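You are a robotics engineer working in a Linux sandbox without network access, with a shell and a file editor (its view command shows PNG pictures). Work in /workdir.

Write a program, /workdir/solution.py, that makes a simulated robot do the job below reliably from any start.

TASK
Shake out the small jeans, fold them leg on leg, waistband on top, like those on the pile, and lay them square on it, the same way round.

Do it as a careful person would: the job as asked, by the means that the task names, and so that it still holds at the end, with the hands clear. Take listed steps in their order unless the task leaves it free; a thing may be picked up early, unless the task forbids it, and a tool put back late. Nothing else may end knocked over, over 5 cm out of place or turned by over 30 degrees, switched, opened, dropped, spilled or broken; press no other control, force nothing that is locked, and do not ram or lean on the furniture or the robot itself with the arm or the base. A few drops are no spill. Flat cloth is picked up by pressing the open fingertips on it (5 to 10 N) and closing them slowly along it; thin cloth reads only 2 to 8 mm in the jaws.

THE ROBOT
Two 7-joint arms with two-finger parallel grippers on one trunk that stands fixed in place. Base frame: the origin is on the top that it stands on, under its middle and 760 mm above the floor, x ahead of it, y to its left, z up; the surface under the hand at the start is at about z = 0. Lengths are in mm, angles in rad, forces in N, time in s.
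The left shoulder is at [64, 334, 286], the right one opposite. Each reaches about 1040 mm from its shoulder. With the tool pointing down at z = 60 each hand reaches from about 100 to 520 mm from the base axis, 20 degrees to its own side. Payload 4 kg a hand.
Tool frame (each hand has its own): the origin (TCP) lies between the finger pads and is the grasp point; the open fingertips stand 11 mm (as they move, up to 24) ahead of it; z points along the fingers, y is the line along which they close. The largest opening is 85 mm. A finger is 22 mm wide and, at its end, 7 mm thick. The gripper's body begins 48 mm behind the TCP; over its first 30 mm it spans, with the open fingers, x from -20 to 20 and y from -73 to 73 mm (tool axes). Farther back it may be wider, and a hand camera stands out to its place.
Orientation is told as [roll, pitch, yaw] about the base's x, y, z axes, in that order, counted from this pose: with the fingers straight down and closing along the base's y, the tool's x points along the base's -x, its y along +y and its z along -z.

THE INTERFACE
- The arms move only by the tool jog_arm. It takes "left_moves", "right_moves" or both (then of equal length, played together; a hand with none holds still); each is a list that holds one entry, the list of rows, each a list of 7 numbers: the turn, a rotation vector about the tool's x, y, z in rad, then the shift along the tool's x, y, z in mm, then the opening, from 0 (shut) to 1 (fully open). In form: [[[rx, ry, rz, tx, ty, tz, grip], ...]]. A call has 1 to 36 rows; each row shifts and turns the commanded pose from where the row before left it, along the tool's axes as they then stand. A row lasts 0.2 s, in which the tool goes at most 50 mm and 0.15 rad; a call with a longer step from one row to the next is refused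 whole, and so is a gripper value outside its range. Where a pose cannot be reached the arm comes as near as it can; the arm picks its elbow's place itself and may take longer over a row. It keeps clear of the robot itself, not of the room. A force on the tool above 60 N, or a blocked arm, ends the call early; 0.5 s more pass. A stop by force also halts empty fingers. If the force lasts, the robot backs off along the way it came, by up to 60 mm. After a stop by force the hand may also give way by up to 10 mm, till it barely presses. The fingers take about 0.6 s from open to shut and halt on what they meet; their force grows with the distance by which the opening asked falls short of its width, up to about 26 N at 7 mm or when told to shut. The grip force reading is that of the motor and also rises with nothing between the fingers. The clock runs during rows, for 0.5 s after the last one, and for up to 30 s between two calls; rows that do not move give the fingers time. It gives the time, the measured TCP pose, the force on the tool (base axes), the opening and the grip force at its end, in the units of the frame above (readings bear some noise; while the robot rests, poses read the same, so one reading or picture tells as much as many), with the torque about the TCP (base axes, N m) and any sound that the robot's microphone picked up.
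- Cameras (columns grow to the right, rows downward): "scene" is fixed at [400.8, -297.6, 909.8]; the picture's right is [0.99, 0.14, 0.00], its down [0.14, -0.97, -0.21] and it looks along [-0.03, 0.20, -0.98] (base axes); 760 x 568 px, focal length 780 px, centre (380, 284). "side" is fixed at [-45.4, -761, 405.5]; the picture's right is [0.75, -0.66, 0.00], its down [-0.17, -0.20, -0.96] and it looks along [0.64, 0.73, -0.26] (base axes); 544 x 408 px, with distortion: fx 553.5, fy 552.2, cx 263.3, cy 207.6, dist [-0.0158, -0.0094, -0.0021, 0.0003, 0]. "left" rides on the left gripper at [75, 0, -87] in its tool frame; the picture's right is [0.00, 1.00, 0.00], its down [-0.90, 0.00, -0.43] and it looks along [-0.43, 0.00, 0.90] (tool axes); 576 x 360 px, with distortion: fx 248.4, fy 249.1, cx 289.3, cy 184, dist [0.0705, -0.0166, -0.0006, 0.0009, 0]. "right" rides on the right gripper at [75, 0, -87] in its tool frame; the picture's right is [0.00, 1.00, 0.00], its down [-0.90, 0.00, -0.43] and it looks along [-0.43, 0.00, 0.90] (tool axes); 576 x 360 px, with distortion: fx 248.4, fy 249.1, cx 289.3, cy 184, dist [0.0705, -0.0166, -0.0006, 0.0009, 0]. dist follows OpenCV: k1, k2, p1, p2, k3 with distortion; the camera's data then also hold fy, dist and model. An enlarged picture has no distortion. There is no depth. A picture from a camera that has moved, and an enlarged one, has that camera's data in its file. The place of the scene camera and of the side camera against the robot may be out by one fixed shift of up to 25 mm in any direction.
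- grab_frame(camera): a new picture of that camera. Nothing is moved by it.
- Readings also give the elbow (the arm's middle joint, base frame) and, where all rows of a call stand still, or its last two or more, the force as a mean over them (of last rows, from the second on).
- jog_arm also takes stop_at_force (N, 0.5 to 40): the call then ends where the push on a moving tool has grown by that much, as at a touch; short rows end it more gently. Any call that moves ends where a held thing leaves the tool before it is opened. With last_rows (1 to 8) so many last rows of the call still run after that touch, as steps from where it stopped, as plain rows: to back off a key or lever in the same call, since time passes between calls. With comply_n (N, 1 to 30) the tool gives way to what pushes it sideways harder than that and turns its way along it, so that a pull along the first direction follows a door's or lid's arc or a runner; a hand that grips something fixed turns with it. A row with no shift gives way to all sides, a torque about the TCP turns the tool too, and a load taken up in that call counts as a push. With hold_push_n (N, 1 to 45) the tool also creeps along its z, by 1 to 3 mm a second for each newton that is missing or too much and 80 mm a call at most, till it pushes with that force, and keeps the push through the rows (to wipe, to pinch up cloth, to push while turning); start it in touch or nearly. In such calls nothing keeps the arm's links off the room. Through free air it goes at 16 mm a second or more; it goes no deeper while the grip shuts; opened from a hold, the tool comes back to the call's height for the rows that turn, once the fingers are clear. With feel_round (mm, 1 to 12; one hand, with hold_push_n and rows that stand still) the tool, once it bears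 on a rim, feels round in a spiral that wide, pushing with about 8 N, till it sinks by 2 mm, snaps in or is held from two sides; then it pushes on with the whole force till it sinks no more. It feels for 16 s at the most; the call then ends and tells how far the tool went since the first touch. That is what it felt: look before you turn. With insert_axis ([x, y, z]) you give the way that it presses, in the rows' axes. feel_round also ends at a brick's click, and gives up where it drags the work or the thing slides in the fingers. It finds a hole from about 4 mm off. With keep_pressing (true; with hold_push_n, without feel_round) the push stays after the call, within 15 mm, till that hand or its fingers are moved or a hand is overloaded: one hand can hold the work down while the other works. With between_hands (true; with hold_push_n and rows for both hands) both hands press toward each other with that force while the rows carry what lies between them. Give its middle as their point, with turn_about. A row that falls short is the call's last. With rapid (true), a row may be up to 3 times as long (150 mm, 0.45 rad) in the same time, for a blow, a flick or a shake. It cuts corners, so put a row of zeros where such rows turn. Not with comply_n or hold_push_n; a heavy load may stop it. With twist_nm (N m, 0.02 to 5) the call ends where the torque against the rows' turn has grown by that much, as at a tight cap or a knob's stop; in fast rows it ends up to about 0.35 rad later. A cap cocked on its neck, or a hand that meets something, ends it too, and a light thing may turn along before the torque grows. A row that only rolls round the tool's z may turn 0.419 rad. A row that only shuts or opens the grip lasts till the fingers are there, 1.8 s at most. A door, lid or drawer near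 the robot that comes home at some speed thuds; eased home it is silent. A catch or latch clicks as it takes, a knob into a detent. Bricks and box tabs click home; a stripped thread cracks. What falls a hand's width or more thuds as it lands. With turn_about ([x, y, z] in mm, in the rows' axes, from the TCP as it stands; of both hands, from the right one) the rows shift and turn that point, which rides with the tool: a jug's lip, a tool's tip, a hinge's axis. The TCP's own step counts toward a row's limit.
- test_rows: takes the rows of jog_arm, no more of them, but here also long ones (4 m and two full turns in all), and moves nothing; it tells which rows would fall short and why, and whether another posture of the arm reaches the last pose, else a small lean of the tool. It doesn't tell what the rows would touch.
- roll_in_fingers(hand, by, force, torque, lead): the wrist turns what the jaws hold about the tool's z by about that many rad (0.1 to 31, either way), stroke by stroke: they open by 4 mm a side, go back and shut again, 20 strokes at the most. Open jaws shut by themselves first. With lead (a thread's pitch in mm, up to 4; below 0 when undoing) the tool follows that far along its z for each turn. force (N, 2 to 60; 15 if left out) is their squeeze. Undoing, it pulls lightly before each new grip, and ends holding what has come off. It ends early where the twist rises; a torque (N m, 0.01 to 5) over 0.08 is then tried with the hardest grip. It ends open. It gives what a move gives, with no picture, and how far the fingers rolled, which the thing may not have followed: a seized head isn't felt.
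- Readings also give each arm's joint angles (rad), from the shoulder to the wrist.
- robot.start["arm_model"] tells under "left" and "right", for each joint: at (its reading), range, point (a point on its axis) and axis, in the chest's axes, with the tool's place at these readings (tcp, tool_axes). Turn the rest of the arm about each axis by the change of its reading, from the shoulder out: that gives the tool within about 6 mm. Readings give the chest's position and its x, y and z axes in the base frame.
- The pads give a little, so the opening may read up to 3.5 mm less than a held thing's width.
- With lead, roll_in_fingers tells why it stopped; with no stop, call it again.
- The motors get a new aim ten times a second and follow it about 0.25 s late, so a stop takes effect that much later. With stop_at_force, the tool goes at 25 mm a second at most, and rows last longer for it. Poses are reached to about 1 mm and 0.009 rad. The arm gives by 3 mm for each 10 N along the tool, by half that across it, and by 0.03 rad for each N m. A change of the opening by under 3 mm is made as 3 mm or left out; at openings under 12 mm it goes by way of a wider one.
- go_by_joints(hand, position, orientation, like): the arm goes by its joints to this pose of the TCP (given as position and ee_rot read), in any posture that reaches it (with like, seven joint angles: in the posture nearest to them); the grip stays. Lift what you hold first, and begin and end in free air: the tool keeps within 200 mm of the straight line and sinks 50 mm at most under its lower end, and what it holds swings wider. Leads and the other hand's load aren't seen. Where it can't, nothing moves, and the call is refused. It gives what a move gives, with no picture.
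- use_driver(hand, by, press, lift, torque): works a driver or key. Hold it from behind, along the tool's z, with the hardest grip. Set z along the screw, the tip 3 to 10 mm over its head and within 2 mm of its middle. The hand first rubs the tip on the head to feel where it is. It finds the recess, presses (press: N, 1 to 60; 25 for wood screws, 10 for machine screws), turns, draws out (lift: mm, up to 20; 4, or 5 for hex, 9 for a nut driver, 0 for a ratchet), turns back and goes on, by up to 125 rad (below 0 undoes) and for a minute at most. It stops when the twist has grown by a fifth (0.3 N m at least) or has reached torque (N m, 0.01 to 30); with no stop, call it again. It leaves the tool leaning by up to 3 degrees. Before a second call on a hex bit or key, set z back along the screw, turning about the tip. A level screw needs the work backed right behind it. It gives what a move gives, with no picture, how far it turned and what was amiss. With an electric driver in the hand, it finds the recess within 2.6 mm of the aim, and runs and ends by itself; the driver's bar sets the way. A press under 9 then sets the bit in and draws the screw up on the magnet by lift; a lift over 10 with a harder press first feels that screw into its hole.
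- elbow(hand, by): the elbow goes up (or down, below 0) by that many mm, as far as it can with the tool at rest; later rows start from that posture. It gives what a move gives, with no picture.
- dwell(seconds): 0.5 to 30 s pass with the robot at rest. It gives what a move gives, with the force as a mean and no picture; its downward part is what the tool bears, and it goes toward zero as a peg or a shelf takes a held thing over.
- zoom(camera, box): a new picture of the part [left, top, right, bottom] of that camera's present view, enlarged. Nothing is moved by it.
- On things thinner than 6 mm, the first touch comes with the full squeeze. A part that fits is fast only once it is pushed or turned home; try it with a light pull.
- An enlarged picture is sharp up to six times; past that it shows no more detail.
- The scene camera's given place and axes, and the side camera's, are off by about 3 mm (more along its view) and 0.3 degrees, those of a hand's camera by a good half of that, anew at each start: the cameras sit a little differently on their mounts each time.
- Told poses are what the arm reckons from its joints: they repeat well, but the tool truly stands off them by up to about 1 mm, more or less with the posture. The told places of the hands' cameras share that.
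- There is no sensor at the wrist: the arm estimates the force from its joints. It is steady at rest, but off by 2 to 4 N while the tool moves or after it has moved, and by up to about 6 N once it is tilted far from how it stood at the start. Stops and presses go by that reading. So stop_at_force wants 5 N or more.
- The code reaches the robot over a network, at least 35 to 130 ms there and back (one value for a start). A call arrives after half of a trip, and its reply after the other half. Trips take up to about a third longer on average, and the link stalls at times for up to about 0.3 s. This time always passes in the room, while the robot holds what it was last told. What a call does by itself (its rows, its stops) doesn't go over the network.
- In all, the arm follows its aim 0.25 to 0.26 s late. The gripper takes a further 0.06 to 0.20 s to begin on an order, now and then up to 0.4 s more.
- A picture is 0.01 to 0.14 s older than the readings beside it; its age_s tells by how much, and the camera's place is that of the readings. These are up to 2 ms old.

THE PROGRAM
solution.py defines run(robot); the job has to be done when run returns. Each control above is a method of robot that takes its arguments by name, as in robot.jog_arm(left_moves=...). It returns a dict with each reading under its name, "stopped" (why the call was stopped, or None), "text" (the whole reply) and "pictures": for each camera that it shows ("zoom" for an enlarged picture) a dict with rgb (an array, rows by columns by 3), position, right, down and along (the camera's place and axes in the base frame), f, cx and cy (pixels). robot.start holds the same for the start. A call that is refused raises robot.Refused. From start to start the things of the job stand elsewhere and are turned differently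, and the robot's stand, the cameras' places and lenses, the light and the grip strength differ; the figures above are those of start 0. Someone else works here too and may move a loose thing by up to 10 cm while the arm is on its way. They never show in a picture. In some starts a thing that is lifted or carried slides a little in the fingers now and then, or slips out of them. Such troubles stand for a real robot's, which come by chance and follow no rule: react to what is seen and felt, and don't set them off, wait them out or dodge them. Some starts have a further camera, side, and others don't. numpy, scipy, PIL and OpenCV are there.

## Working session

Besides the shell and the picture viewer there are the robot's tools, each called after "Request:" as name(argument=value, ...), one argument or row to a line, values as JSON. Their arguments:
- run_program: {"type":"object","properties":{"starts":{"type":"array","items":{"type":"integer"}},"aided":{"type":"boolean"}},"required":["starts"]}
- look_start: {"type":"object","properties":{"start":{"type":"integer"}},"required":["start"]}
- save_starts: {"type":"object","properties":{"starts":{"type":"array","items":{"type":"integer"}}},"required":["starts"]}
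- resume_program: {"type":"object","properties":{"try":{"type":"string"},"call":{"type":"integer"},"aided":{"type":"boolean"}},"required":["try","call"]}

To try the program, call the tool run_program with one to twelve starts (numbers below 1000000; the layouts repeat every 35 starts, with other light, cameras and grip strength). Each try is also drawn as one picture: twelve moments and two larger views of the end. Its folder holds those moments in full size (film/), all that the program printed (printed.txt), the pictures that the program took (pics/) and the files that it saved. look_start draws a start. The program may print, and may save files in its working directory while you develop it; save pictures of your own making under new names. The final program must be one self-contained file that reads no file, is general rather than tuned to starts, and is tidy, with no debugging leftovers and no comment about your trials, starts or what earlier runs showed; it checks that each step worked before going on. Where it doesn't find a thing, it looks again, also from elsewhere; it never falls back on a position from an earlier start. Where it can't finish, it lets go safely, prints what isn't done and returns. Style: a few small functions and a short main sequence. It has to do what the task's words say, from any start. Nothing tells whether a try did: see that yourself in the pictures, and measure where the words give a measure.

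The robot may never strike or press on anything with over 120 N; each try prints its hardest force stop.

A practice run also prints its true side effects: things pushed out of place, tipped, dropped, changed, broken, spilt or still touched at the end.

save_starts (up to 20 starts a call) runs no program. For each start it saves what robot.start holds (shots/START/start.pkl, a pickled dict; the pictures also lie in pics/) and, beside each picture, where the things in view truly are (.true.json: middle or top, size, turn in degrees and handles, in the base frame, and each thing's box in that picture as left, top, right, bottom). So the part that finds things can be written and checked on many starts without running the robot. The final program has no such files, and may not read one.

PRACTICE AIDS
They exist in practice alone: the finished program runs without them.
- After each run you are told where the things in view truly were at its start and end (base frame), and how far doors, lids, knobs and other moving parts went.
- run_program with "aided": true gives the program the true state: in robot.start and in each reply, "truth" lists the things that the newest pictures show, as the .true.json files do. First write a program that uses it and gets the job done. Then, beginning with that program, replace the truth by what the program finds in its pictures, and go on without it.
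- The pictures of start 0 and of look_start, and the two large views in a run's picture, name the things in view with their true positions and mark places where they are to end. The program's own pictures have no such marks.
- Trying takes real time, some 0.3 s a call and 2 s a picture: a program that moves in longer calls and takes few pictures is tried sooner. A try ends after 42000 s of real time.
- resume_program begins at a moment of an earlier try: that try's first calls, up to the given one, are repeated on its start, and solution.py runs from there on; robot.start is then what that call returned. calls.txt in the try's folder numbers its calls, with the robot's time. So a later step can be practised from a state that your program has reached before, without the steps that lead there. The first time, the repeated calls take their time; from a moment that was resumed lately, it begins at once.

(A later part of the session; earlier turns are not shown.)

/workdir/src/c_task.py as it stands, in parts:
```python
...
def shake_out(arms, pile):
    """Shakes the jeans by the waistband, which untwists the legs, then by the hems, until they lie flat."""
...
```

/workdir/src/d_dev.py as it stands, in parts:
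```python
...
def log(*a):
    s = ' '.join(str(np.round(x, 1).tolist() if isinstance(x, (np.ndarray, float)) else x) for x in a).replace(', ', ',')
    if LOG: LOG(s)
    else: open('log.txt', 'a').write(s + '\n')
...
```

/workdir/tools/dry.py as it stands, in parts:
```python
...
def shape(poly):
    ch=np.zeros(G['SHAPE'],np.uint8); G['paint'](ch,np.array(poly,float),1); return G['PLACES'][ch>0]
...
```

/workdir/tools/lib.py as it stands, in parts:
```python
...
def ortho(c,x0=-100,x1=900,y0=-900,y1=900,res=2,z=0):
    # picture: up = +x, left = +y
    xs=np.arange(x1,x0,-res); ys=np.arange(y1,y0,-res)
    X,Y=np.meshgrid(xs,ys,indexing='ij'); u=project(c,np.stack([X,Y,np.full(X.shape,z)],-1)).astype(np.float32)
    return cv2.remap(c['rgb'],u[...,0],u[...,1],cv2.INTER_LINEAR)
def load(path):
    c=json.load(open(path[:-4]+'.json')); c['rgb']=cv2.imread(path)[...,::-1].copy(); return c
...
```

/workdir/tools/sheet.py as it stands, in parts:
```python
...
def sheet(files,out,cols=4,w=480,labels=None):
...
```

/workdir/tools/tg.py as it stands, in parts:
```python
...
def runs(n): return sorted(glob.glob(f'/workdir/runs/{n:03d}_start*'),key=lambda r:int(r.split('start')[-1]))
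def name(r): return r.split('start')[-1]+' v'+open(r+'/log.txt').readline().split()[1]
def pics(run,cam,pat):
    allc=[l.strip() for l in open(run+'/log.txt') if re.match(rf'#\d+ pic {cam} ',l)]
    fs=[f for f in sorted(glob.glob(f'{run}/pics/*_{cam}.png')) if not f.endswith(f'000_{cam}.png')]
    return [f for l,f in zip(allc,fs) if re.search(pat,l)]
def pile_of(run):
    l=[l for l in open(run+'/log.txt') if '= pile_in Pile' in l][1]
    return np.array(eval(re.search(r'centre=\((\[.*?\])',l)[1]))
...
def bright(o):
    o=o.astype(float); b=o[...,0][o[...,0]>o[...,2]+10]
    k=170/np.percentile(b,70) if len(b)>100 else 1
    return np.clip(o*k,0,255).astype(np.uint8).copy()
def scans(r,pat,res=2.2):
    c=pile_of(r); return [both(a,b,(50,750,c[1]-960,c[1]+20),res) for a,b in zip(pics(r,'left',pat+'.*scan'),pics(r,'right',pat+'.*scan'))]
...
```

Request:
run_program(
  starts=[105,106,108,109,110,112,113,118,125,130,137,139],
  aided=true,
)

```text
start 105: the program ran to its end; ended at 299 s after 137 calls; force stops 0; side effects: none; picture: runs/012_start105/film.png
truly, at the start (base frame, mm): small blue jeans middle [517.0, -311.0, 27.0], its own corners (two of the hem, then the upper outer ends) [[517.0, -466.0, 19.0], [577.0, -370.0, 24.0], [595.0, -243.0, 10.0], [518.0, -332.0, 6.0]], the middle of its top edge [516.0, -269.0, 2.0], 26% lying open; folded small jeans middle [325.0, 164.0, 40.0], turned 91.0 degrees; folded small jeans middle [332.0, 168.0, 13.0], turned 89.0 degrees
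truly, at the end (base frame, mm): small blue jeans middle [321.0, 181.0, 72.0], its own corners (two of the hem, then the upper outer ends) [[313.0, 253.0, 80.0], [373.0, 218.0, 79.0], [237.0, 212.0, 95.0], [268.0, 218.0, 119.0]], the middle of its top edge [233.0, 99.0, 96.0], 24% lying open; folded small jeans middle [325.0, 164.0, 40.0], turned 91.0 degrees; folded small jeans middle [332.0, 168.0, 13.0], turned 89.0 degrees
The jeans lie on the pile and stick out by 24 mm.

start 106: the program ran to its end; ended at 425 s after 192 calls; force stops 0; side effects: none; picture: runs/012_start106/film.png
truly, at the start (base frame, mm): small blue jeans middle [641.0, -54.0, 27.0], its own corners (two of the hem, then the upper outer ends) [[632.0, -209.0, 19.0], [698.0, -117.0, 24.0], [723.0, 9.0, 10.0], [641.0, -76.0, 6.0]], the middle of its top edge [643.0, -12.0, 2.0], 26% lying open; folded small jeans middle [475.0, 414.0, 40.0], turned 91.0 degrees; folded small jeans middle [482.0, 418.0, 13.0], turned 89.0 degrees
truly, at the end (base frame, mm): small blue jeans middle [295.0, -97.0, 10.0], its own corners (two of the hem, then the upper outer ends) [[252.0, -383.0, 27.0], [270.0, -376.0, 25.0], [307.0, 262.0, 26.0], [269.0, 243.0, 24.0]], the middle of its top edge [388.0, 254.0, 2.0], 48% lying open; folded small jeans middle [475.0, 414.0, 40.0], turned 91.0 degrees
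Starting again: the waistband does not lie open
Pinching again: the fingers have not caught all layers
Pinching again: the fingers have not caught all layers
Pinching again: the fingers have not caught all layers
Starting again: the fingers do not catch both legs
time up

start 108: the program ran to its end; ended at 272 s after 129 calls; force stops 0; side effects: none; picture: runs/012_start108/film.png
truly, at the start (base frame, mm): small blue jeans middle [449.0, -60.0, 27.0], its own corners (two of the hem, then the upper outer ends) [[464.0, -216.0, 19.0], [515.0, -113.0, 24.0], [519.0, 15.0, 10.0], [452.0, -82.0, 6.0]], the middle of its top edge [443.0, -19.0, 2.0], 26% lying open; folded small jeans middle [275.0, 414.0, 40.0], turned 91.0 degrees; folded small jeans middle [281.0, 418.0, 13.0], turned 89.0 degrees
truly, at the end (base frame, mm): small blue jeans middle [256.0, 408.0, 72.0], its own corners (two of the hem, then the upper outer ends) [[161.0, 417.0, 78.0], [237.0, 429.0, 64.0], [178.0, 478.0, 87.0], [174.0, 446.0, 119.0]], the middle of its top edge [160.0, 348.0, 108.0], 24% lying open; folded small jeans middle [275.0, 414.0, 40.0], turned 91.0 degrees; folded small jeans middle [281.0, 418.0, 13.0], turned 89.0 degrees
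The jeans lie on the pile and stick out by 40 mm.

start 109: the program ran to its end; ended at 210 s after 76 calls; force stops 0; side effects: none; picture: runs/012_start109/film.png
truly, at the start (base frame, mm): small blue jeans middle [485.0, -39.0, 27.0], its own corners (two of the hem, then the upper outer ends) [[498.0, -194.0, 19.0], [550.0, -92.0, 24.0], [556.0, 36.0, 10.0], [488.0, -60.0, 6.0]], the middle of its top edge [480.0, 3.0, 2.0], 26% lying open; folded small jeans middle [275.0, 364.0, 40.0], turned 91.0 degrees; folded small jeans middle [281.0, 368.0, 13.0], turned 89.0 degrees
truly, at the end (base frame, mm): small blue jeans middle [403.0, -234.0, 9.0], its own corners (two of the hem, then the upper outer ends) [[272.0, -538.0, 32.0], [558.0, -473.0, 26.0], [566.0, 75.0, 9.0], [320.0, 123.0, 20.0]], the middle of its top edge [439.0, 102.0, 2.0], 82% lying open
Shaking again: the jeans do not lie flat
time up

start 110: the program ran to its end; ended at 177 s after 68 calls; force stops 0; side effects: none; picture: runs/012_start110/film.png
truly, at the start (base frame, mm): small blue jeans middle [558.0, -97.0, 27.0], its own corners (two of the hem, then the upper outer ends) [[548.0, -253.0, 19.0], [614.0, -160.0, 24.0], [640.0, -35.0, 10.0], [558.0, -119.0, 6.0]], the middle of its top edge [560.0, -55.0, 2.0], 26% lying open; folded small jeans middle [375.0, 364.0, 40.0], turned 91.0 degrees; folded small jeans middle [382.0, 368.0, 13.0], turned 89.0 degrees
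truly, at the end (base frame, mm): small blue jeans middle [413.0, -208.0, 11.0], its own corners (two of the hem, then the upper outer ends) [[447.0, -144.0, 4.0], [392.0, 237.0, 8.0], [203.0, -237.0, 24.0], [268.0, -460.0, 24.0]], the middle of its top edge [230.0, -351.0, 2.0], 70% lying open; folded small jeans middle [375.0, 364.0, 40.0], turned 91.0 degrees; folded small jeans middle [382.0, 368.0, 13.0], turned 89.0 degrees
Starting again: the legs do not lie side by side
time up

start 112: the program ran to its end; ended at 308 s after 140 calls; force stops 0; side effects: none; picture: runs/012_start112/film.png
truly, at the start (base frame, mm): small blue jeans middle [612.0, -302.0, 27.0], its own corners (two of the hem, then the upper outer ends) [[623.0, -457.0, 19.0], [676.0, -356.0, 24.0], [684.0, -228.0, 10.0], [615.0, -323.0, 6.0]], the middle of its top edge [608.0, -260.0, 2.0], 26% lying open; folded small jeans middle [425.0, 164.0, 40.0], turned 91.0 degrees; folded small jeans middle [432.0, 168.0, 13.0], turned 89.0 degrees
truly, at the end (base frame, mm): small blue jeans middle [417.0, 153.0, 74.0], its own corners (two of the hem, then the upper outer ends) [[470.0, 225.0, 72.0], [469.0, 127.0, 85.0], [310.0, 204.0, 97.0], [352.0, 235.0, 95.0]], the middle of its top edge [327.0, 123.0, 125.0], 20% lying open; folded small jeans middle [425.0, 164.0, 40.0], turned 91.0 degrees; folded small jeans middle [432.0, 168.0, 13.0], turned 89.0 degrees
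The jeans lie on the pile and stick out by 16 mm.

start 113: the program ran to its end; ended at 328 s after 141 calls; force stops 0; side effects: none; picture: runs/012_start113/film.png
truly, at the start (base frame, mm): small blue jeans middle [522.0, 4.0, 27.0], its own corners (two of the hem, then the upper outer ends) [[545.0, -150.0, 20.0], [591.0, -46.0, 24.0], [590.0, 82.0, 10.0], [527.0, -17.0, 6.0]], the middle of its top edge [515.0, 45.0, 2.0], 26% lying open; folded small jeans middle [325.0, 464.0, 40.0], turned 91.0 degrees; folded small jeans middle [331.0, 468.0, 13.0], turned 89.0 degrees
truly, at the end (base frame, mm): small blue jeans middle [317.0, 450.0, 72.0], its own corners (two of the hem, then the upper outer ends) [[247.0, 456.0, 76.0], [369.0, 465.0, 74.0], [219.0, 488.0, 85.0], [260.0, 525.0, 108.0]], the middle of its top edge [224.0, 412.0, 121.0], 21% lying open; folded small jeans middle [325.0, 464.0, 40.0], turned 91.0 degrees; folded small jeans middle [331.0, 468.0, 13.0], turned 89.0 degrees
Pinching again: the jeans slipped from a hand
The jeans lie on the pile and stick out by 24 mm.

start 118: the program ran to its end; ended at 283 s after 130 calls; force stops 0; side effects: none; picture: runs/012_start118/film.png
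truly, at the start (base frame, mm): small blue jeans middle [518.0, -37.0, 27.0], its own corners (two of the hem, then the upper outer ends) [[486.0, -190.0, 19.0], [565.0, -107.0, 24.0], [607.0, 13.0, 10.0], [514.0, -59.0, 6.0]], the middle of its top edge [525.0, 4.0, 2.0], 26% lying open; folded small jeans middle [325.0, 414.0, 40.0], turned 91.0 degrees; folded small jeans middle [331.0, 418.0, 13.0], turned 89.0 degrees
truly, at the end (base frame, mm): small blue jeans middle [346.0, 374.0, 66.0], its own corners (two of the hem, then the upper outer ends) [[356.0, 398.0, 90.0], [340.0, 491.0, 66.0], [233.0, 437.0, 102.0], [443.0, 390.0, 102.0]], the middle of its top edge [317.0, 381.0, 119.0], 27% lying open; folded small jeans middle [325.0, 414.0, 40.0], turned 91.0 degrees; folded small jeans middle [331.0, 418.0, 13.0], turned 89.0 degrees
The jeans lie on the pile and stick out by 64 mm.

start 125: the program ran to its end; ended at 349 s after 164 calls; force stops 0; side effects: none; picture: runs/012_start125/film.png
truly, at the start (base frame, mm): small blue jeans middle [533.0, -56.0, 27.0], its own corners (two of the hem, then the upper outer ends) [[560.0, -209.0, 19.0], [603.0, -104.0, 24.0], [598.0, 24.0, 10.0], [538.0, -77.0, 6.0]], the middle of its top edge [525.0, -15.0, 2.0], 26% lying open; folded small jeans middle [325.0, 364.0, 40.0], turned 91.0 degrees; folded small jeans middle [331.0, 368.0, 13.0], turned 89.0 degrees
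truly, at the end (base frame, mm): small blue jeans middle [318.0, 363.0, 72.0], its own corners (two of the hem, then the upper outer ends) [[356.0, 380.0, 86.0], [362.0, 378.0, 80.0], [201.0, 383.0, 96.0], [249.0, 428.0, 109.0]], the middle of its top edge [229.0, 309.0, 118.0], 21% lying open; folded small jeans middle [325.0, 364.0, 40.0], turned 91.0 degrees; folded small jeans middle [331.0, 368.0, 13.0], turned 89.0 degrees
Pinching again: the fingers have not caught all layers
Pinching again: the fingers have not caught all layers
The jeans lie on the pile and stick out by 10 mm.

start 130: the program ran to its end; ended at 326 s after 156 calls; force stops 0; side effects: none; picture: runs/012_start130/film.png
truly, at the start (base frame, mm): small blue jeans middle [644.0, -233.0, 27.0], its own corners (two of the hem, then the upper outer ends) [[657.0, -388.0, 19.0], [709.0, -287.0, 24.0], [716.0, -159.0, 10.0], [647.0, -254.0, 6.0]], the middle of its top edge [639.0, -191.0, 2.0], 26% lying open; folded small jeans middle [475.0, 214.0, 40.0], turned 91.0 degrees; folded small jeans middle [482.0, 218.0, 13.0], turned 89.0 degrees
truly, at the end (base frame, mm): small blue jeans middle [338.0, -214.0, 13.0], its own corners (two of the hem, then the upper outer ends) [[279.0, -567.0, 13.0], [303.0, -490.0, 8.0], [312.0, 86.0, 4.0], [291.0, 38.0, 3.0]], the middle of its top edge [376.0, 82.0, 2.0], 47% lying open; folded small jeans middle [476.0, 216.0, 40.0], turned 90.0 degrees
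Pinching again: the fingers have not caught all layers
Pinching again: the fingers have not caught all layers
Pinching again: the fingers have not caught all layers
Starting again: the fingers do not catch both legs
time up

start 137: the program ran to its end; ended at 296 s after 128 calls; force stops 0; side effects: none; picture: runs/012_start137/film.png
truly, at the start (base frame, mm): small blue jeans middle [606.0, -66.0, 27.0], its own corners (two of the hem, then the upper outer ends) [[640.0, -219.0, 19.0], [678.0, -111.0, 24.0], [667.0, 16.0, 10.0], [612.0, -87.0, 6.0]], the middle of its top edge [596.0, -26.0, 2.0], 26% lying open; folded small jeans middle [425.0, 364.0, 40.0], turned 91.0 degrees; folded small jeans middle [431.0, 368.0, 13.0], turned 89.0 degrees
truly, at the end (base frame, mm): small blue jeans middle [414.0, 332.0, 61.0], its own corners (two of the hem, then the upper outer ends) [[440.0, 418.0, 84.0], [454.0, 409.0, 76.0], [350.0, 378.0, 131.0], [515.0, 371.0, 88.0]], the middle of its top edge [391.0, 327.0, 115.0], 30% lying open; folded small jeans middle [425.0, 364.0, 40.0], turned 91.0 degrees; folded small jeans middle [431.0, 368.0, 13.0], turned 89.0 degrees
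The jeans lie on the pile and stick out by 52 mm.

start 139: the program ran to its end; ended at 347 s after 164 calls; force stops 0; side effects: none; picture: runs/012_start139/film.png
truly, at the start (base frame, mm): small blue jeans middle [575.0, -35.0, 27.0], its own corners (two of the hem, then the upper outer ends) [[572.0, -191.0, 19.0], [634.0, -96.0, 24.0], [654.0, 31.0, 10.0], [576.0, -57.0, 6.0]], the middle of its top edge [575.0, 6.0, 2.0], 26% lying open; folded small jeans middle [375.0, 414.0, 40.0], turned 91.0 degrees; folded small jeans middle [381.0, 418.0, 13.0], turned 89.0 degrees
truly, at the end (base frame, mm): small blue jeans middle [373.0, 350.0, 61.0], its own corners (two of the hem, then the upper outer ends) [[405.0, 463.0, 67.0], [289.0, 99.0, 9.0], [275.0, 428.0, 93.0], [330.0, 477.0, 103.0]], the middle of its top edge [301.0, 364.0, 117.0], 30% lying open; folded small jeans middle [375.0, 414.0, 40.0], turned 91.0 degrees; folded small jeans middle [381.0, 418.0, 13.0], turned 89.0 degrees
Pinching again: the fingers have not caught all layers
Pinching again: the fingers have not caught all layers
The jeans lie on the pile and stick out by 206 mm.
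```

```bash
cd /workdir; cat > /tmp/s1.py <<'E'
import sys; sys.path.insert(0,'/workdir/tools')
from tg import *
N=int(sys.argv[1]); ims=[];lab=[]
def vv(r): return open(r+'/log.txt').readline().split()[1]
for r in sorted(runs(N),key=lambda r:int(vv(r))%4):
    for p in ('find_waist','find_hems',r'shake_out\.','find_strip'):
        S=scans(r,p if p[0]=='f' else r' shake_out(?=\.scan)',2.0)
        o=(S[0] if p=='find_strip' else S[-1]) if S else np.zeros((350,490,3),np.uint8)
        ims.append(o[20:330]); lab.append(name(r)+f' sh{int(vv(r))%4} '+p)
sheet(ims[:24],'/workdir/viz/a.png',4,480,lab[:24]); sheet(ims[24:],'/workdir/viz/b.png',4,480,lab[24:])
E
python3 /tmp/s1.py 12; for r in runs/012_*; do echo "== $r $(head -1 $r/log.txt | cut -c1-120)"; grep -E '   flat|REFUSED' $r/log.txt | uniq | head -1| cut -c1-200; grep -E '^#[0-9]+ \[' $r/log.txt | tail -1 | cut -c1-30; done
```

```text
== runs/012_start105 variant 4 ({'WAIST_EDGE': 40,'FOLD_HEIGHT': 18,'TAUT': 6,'LAST': (45,48,60)},'shake',0)
   flat 706.0 [248.8,280.4,289.8,254.4,230.6,222.0,207.4] 90.0
#133 [298.9/6712] overhang.swi
== runs/012_start106 variant 11 ({'WAIST_EDGE': 85,'FOLD_HEIGHT': 18,'TAUT': 6,'LAST': (60,43,45)},'shake',3)
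   flat 693.6 [274.4,325.6,354.4,284.2,267.4,254.6,209.4] 80.0
#192 [425.1/8764] put_down.par
== runs/012_start108 variant 9 ({'WAIST_EDGE': 85,'FOLD_HEIGHT': 18,'TAUT': 6,'LAST': (45,38,60)},'shake',1)
   flat 688.3 [268.2,282.8,290.4,276.8,267.2,243.0,164.0] 84.0
#125 [271.5/6315] overhang.swi
== runs/012_start109 variant 10 ({'WAIST_EDGE': 85,'FOLD_HEIGHT': 18,'TAUT': 6,'LAST': (45,48,60)},'shake',2)
   flat 681.8 [273.0,334.4,368.0,284.8,242.0,226.2,112.2] 76.0
#74 [209.8/4920] shake_out.sca
== runs/012_start110 variant 2 ({'WAIST_EDGE': 40,'FOLD_HEIGHT': 18,'TAUT': 0,'LAST': (60,43,45)},'shake',2)
#68 [176.8/4112] put_down.park
== runs/012_start112 variant 5 ({'WAIST_EDGE': 40,'FOLD_HEIGHT': 18,'TAUT': 6,'LAST': (60,43,45)},'shake',1)
   flat 745.3 [252.4,269.6,275.2,229.0,218.2,223.0,232.8] 86.0
#136 [307.7/6848] overhang.swi
== runs/012_start113 variant 6 ({'WAIST_EDGE': 85,'FOLD_HEIGHT': 18,'TAUT': 0,'LAST': (45,38,60)},'shake',2)
   flat 734.7 [278.0,334.8,358.4,277.4,255.8,249.0,228.8] 82.0
#137 [327.5/7004] overhang.swi
== runs/012_start118 variant 1 ({'WAIST_EDGE': 40,'FOLD_HEIGHT': 18,'TAUT': 0,'LAST': (45,48,60)},'shake',1)
   flat 733.5 [270.4,330.0,354.6,266.0,263.4,244.8,191.0] 80.0
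#126 [281.9/6270] overhang.swi
== runs/012_start125 variant 8 ({'WAIST_EDGE': 85,'FOLD_HEIGHT': 18,'TAUT': 0,'LAST': (60,43,45)},'shake',0)
   flat 746.5 [277.8,333.4,356.2,294.4,265.4,254.2,226.4] 82.0
#160 [348.6/7486] overhang.swi
== runs/012_start130 variant 3 ({'WAIST_EDGE': 40,'FOLD_HEIGHT': 18,'TAUT': 6,'LAST': (45,38,60)},'shake',3)
   flat 697.3 [278.6,324.8,324.0,222.4,214.0,204.4,212.0] 76.0
#156 [325.8/7057] put_down.par
== runs/012_start137 variant 0 ({'WAIST_EDGE': 40,'FOLD_HEIGHT': 18,'TAUT': 0,'LAST': (45,38,60)},'shake',0)
   flat 745.3 [264.8,315.8,338.6,281.2,258.8,245.2,215.4] 86.0
#124 [295.5/6952] overhang.swi
== runs/012_start139 variant 7 ({'WAIST_EDGE': 85,'FOLD_HEIGHT': 18,'TAUT': 0,'LAST': (45,48,60)},'shake',3)
   flat 730.1 [273.8,325.8,355.2,289.4,263.6,250.6,218.2] 84.0
#160 [346.4/7647] overhang.swi
```

View /workdir/viz/a.png

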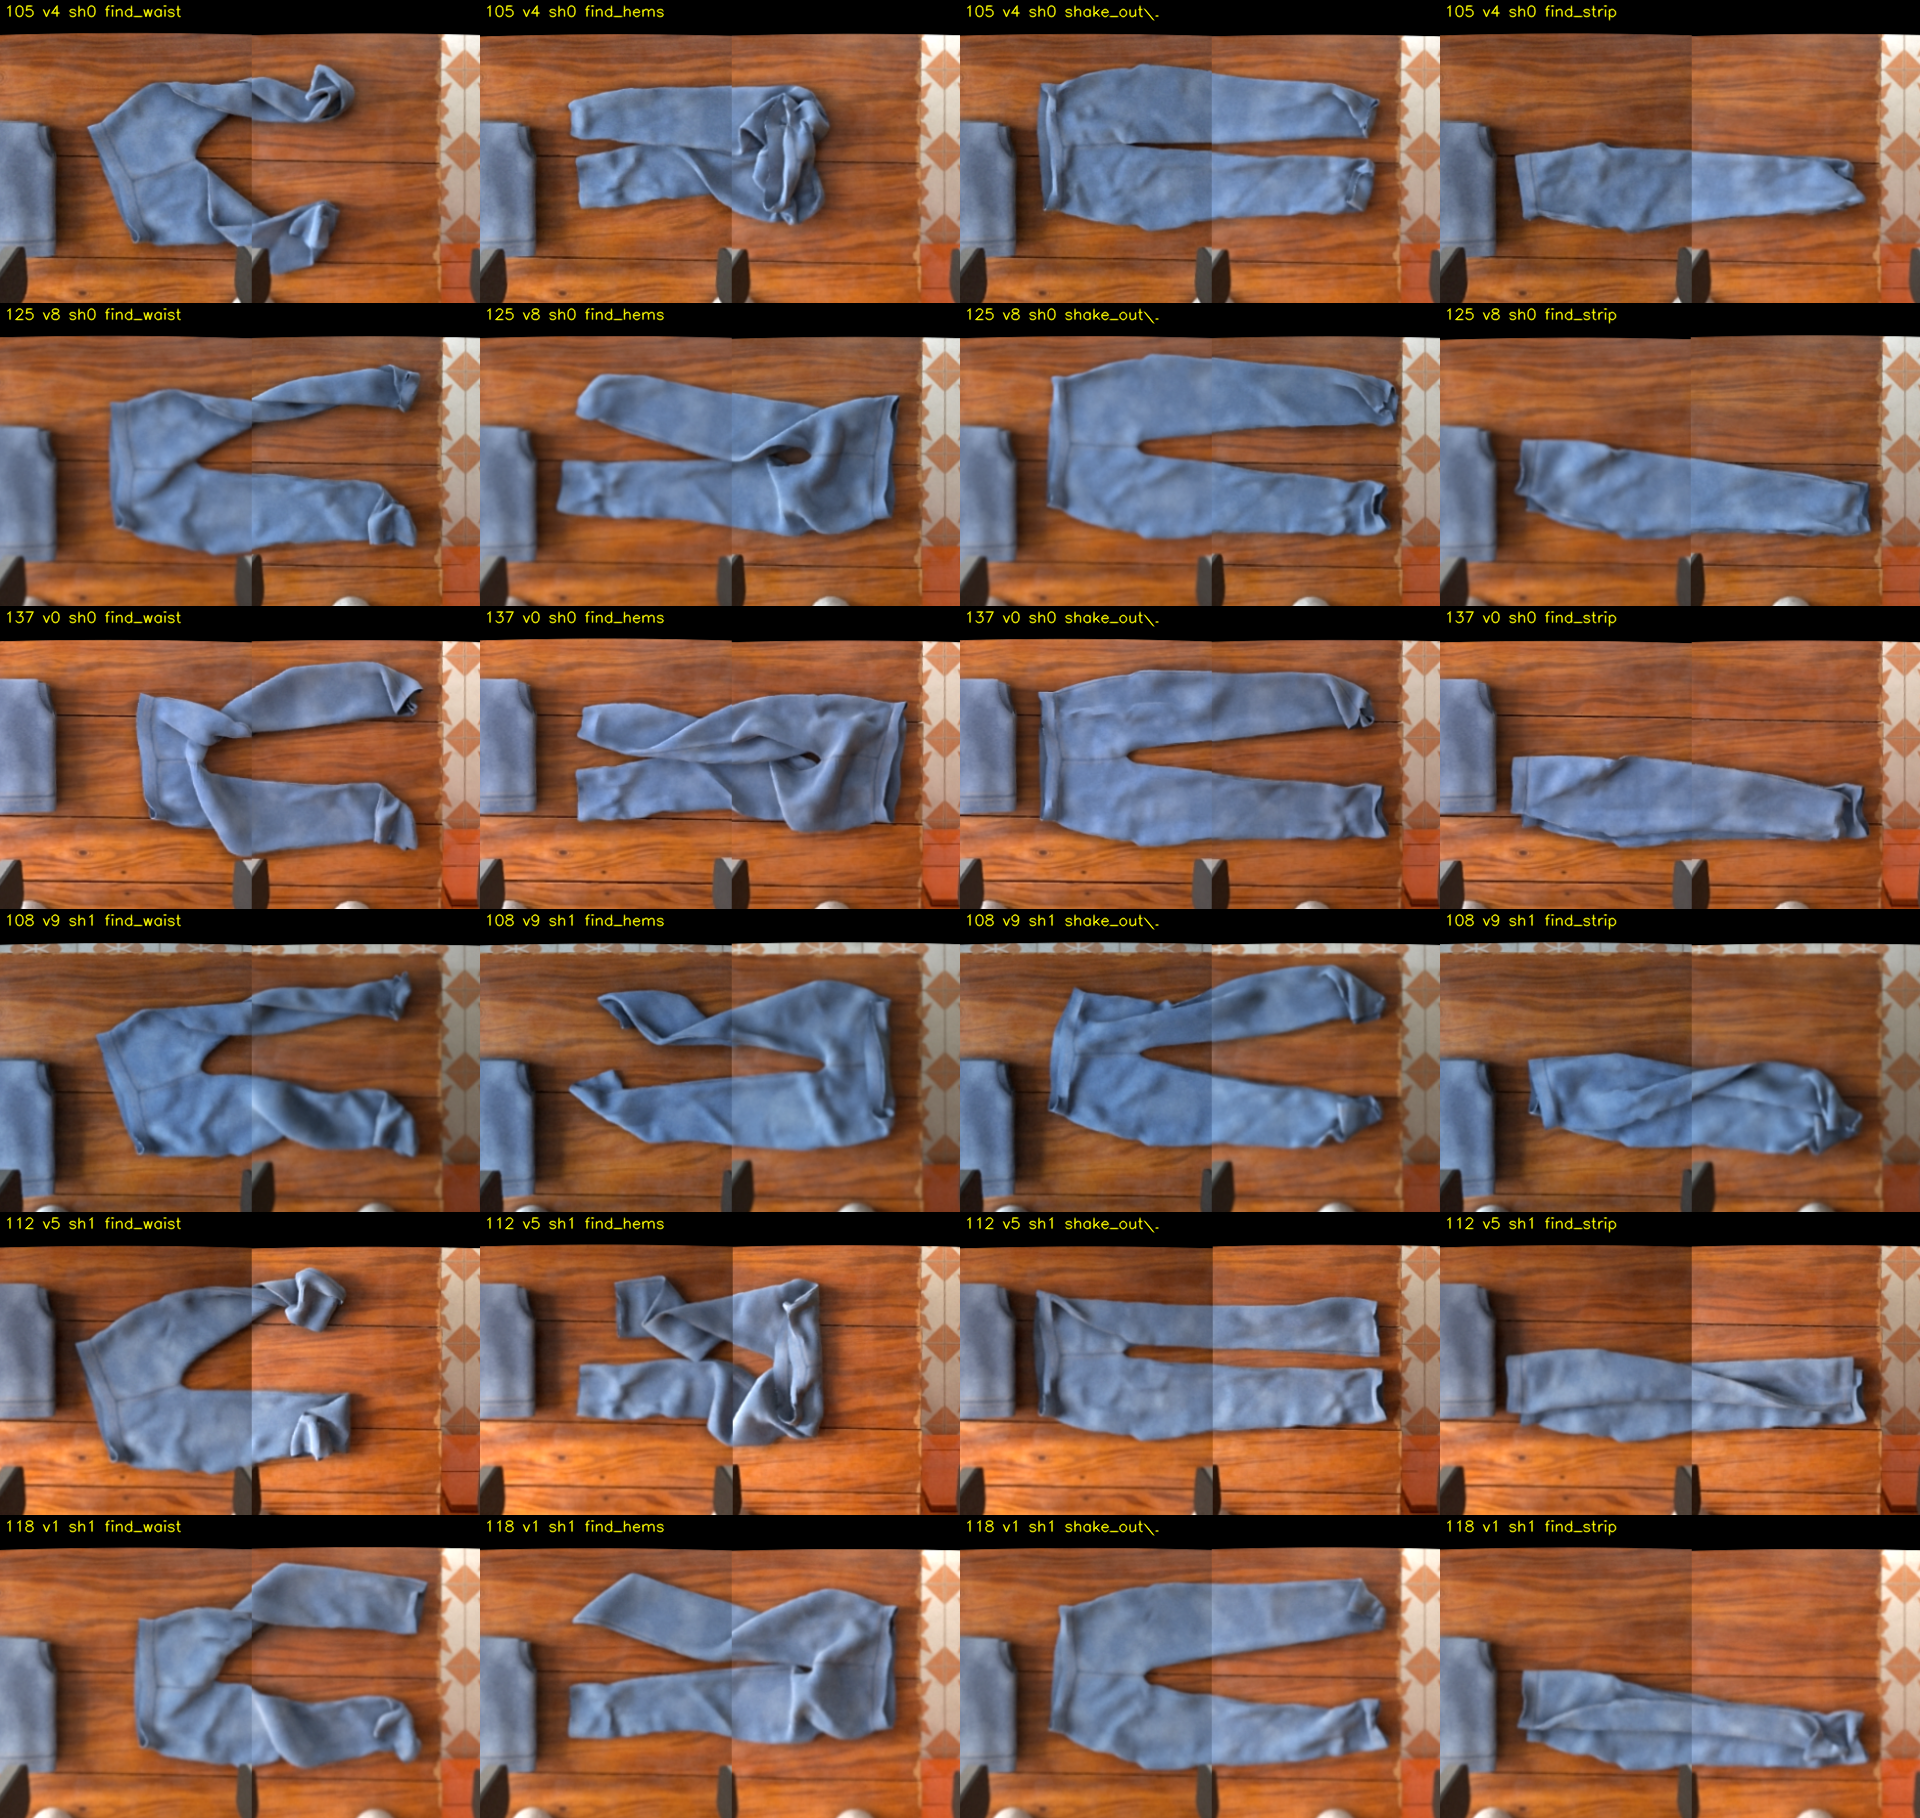

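View /workdir/viz/b.png

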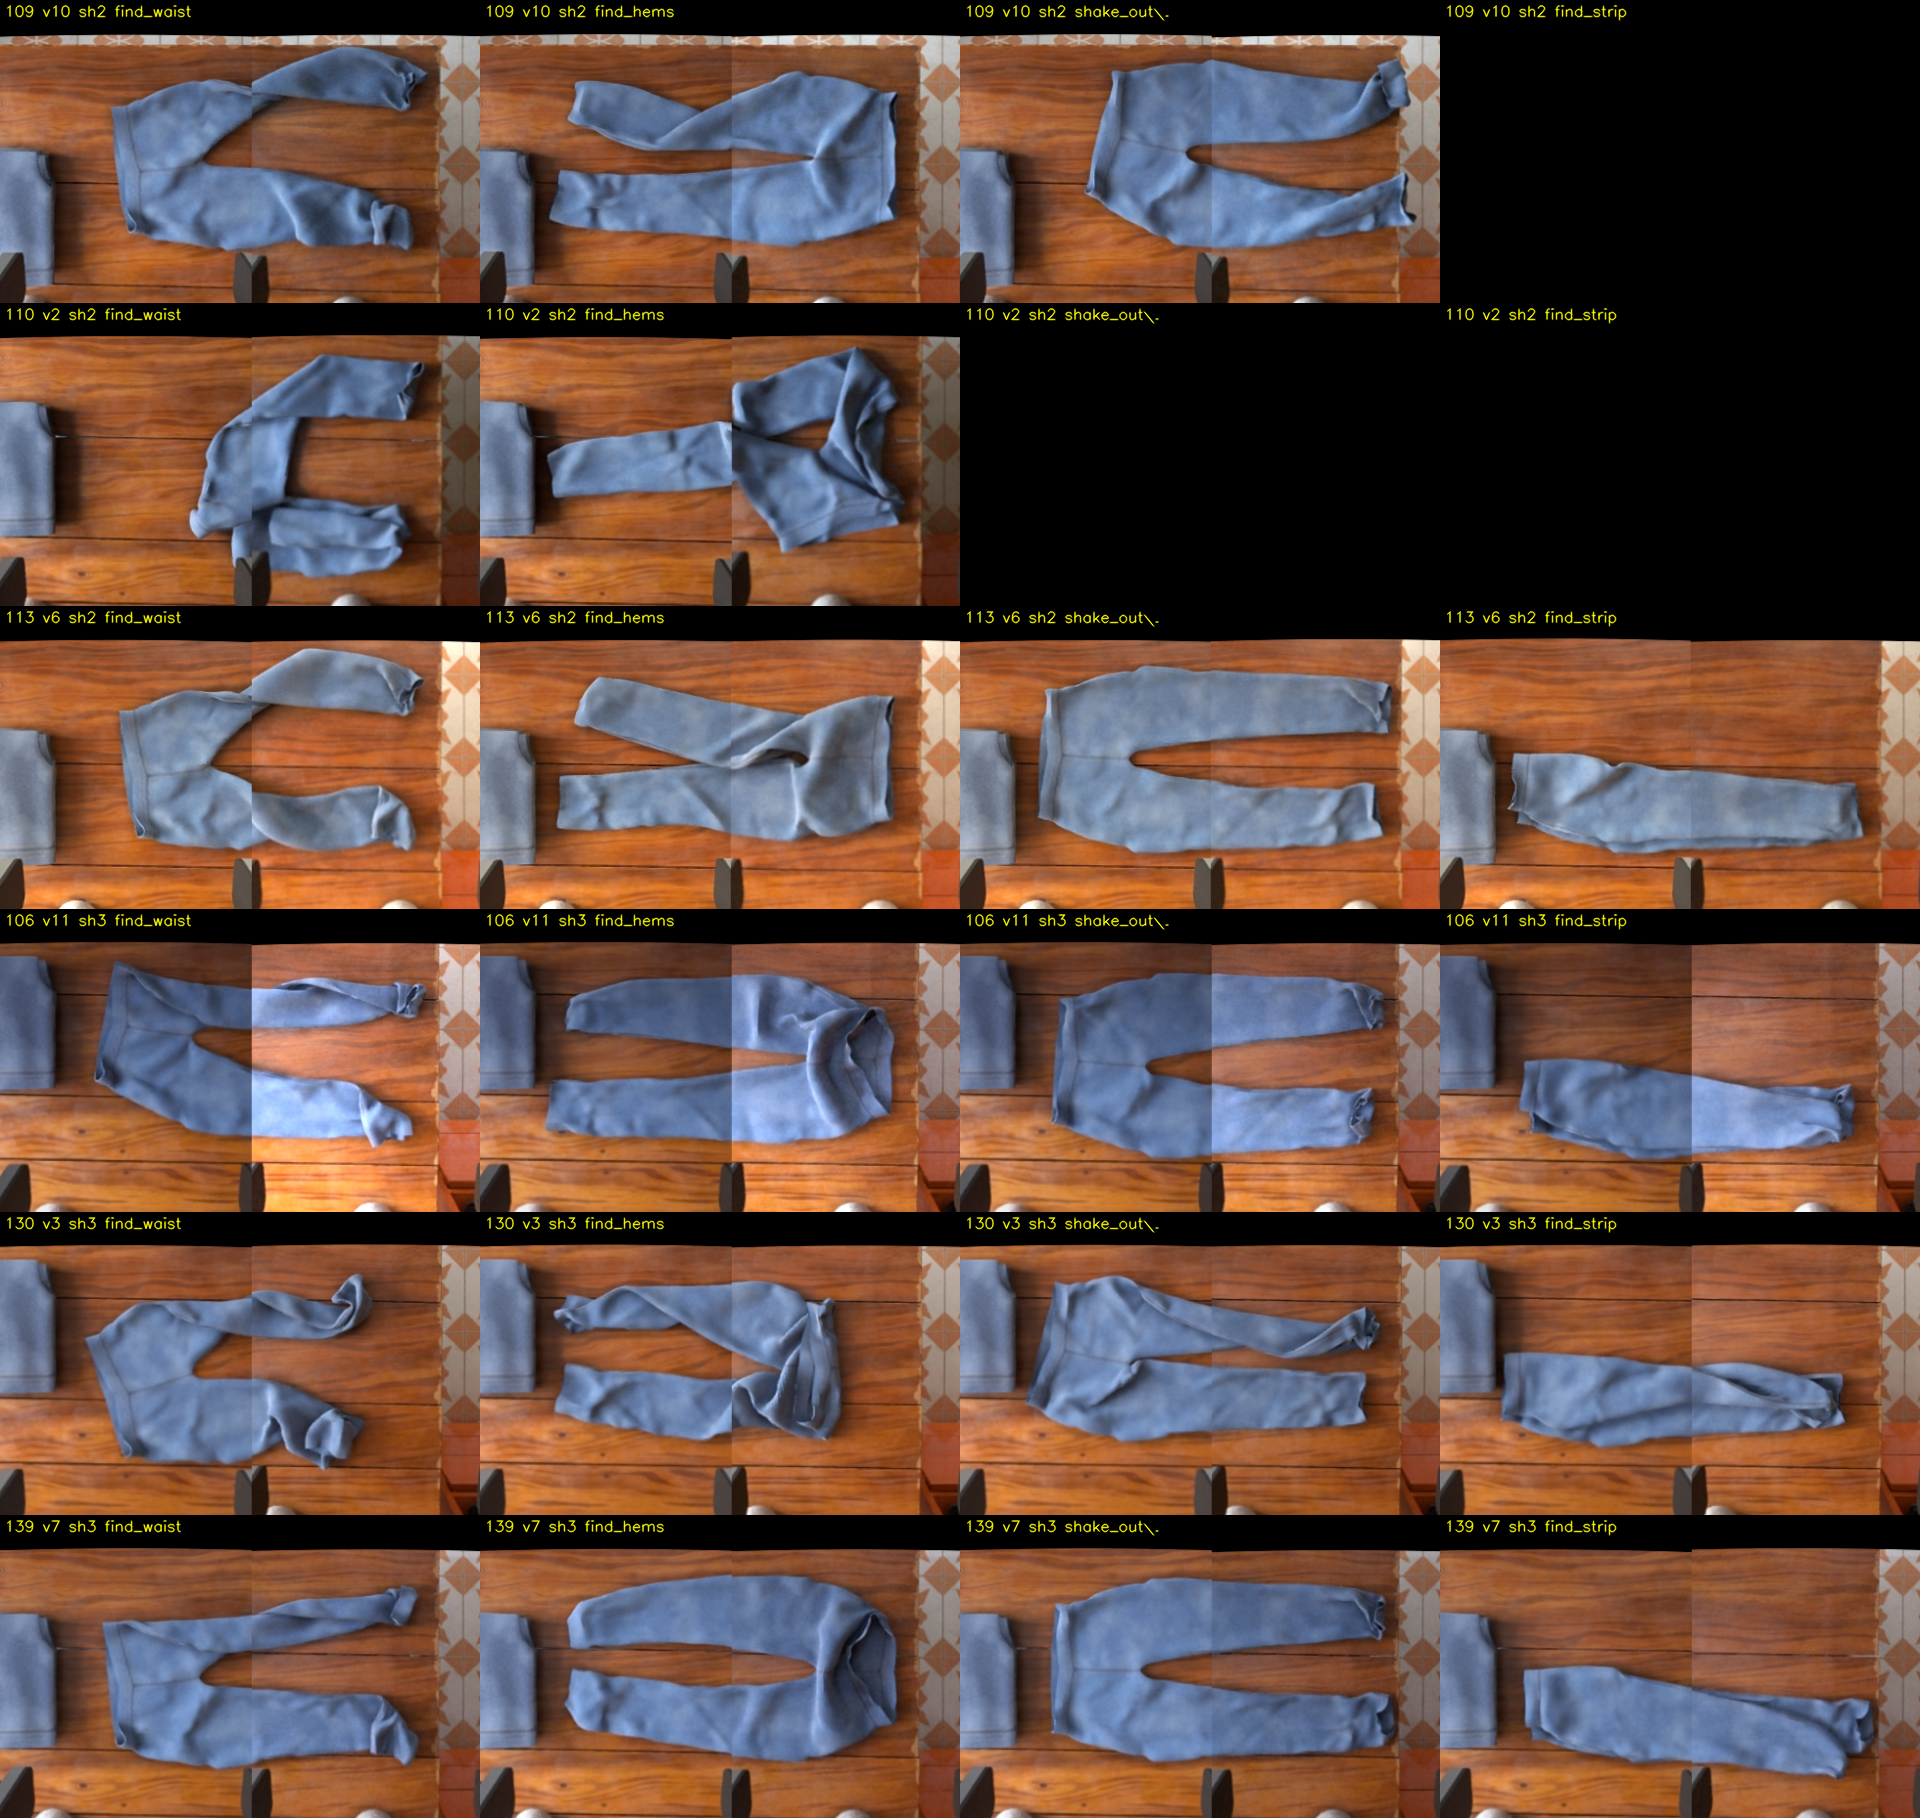

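```bash
cd /workdir; cat > /tmp/s5.py <<'E'
import sys; sys.path.insert(0,'/workdir/tools')
from tg import *
N=int(sys.argv[1]); ims=[];lab=[]
def top(f,c,z,res=.9,R=(200,170)):
    o=bright(ortho(load(f),c[0]-R[0],c[0]+R[0],c[1]-R[1],c[1]+R[1],res,z)[...,::-1])
    P=lambda x,y:(int((R[1]-y)/res),int((R[0]-x)/res))
    cv2.rectangle(o,P(132,99.5),P(-132,-99.5),(0,255,255),1); return o
for r in runs(N):
    f=pics(r,'left','overhang')
    if not f: continue
    c=pile_of(r)
    ims.append(top(f[0],c,85)); lab.append(name(r)+' top z85')
    for cam,pat in (('right','hems$'),('right','held$'),('side','post .*overhang')):
        g=pics(r,cam,pat)
        ims.append(bright(cv2.imread(g[-1])) if g else np.zeros((360,576,3),np.uint8)); lab.append(pat)
ims=[cv2.resize(i,(int(i.shape[1]*380/i.shape[0]),380)) for i in ims]
rows=[np.hstack(ims[i:i+4]) for i in range(0,len(ims),4)]
W=max(r.shape[1] for r in rows); rows=[np.pad(r,((0,4),(0,W-r.shape[1]),(0,0))) for r in rows]
for r,l in zip(rows,lab[::4]): cv2.putText(r,l,(4,16),0,.55,(0,255,255),1)
cv2.imwrite('/workdir/viz/a.png',np.vstack(rows[:4])); cv2.imwrite('/workdir/viz/b.png',np.vstack(rows[4:]))
E
python3 /tmp/s5.py 12
```

```text
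(no output)
```

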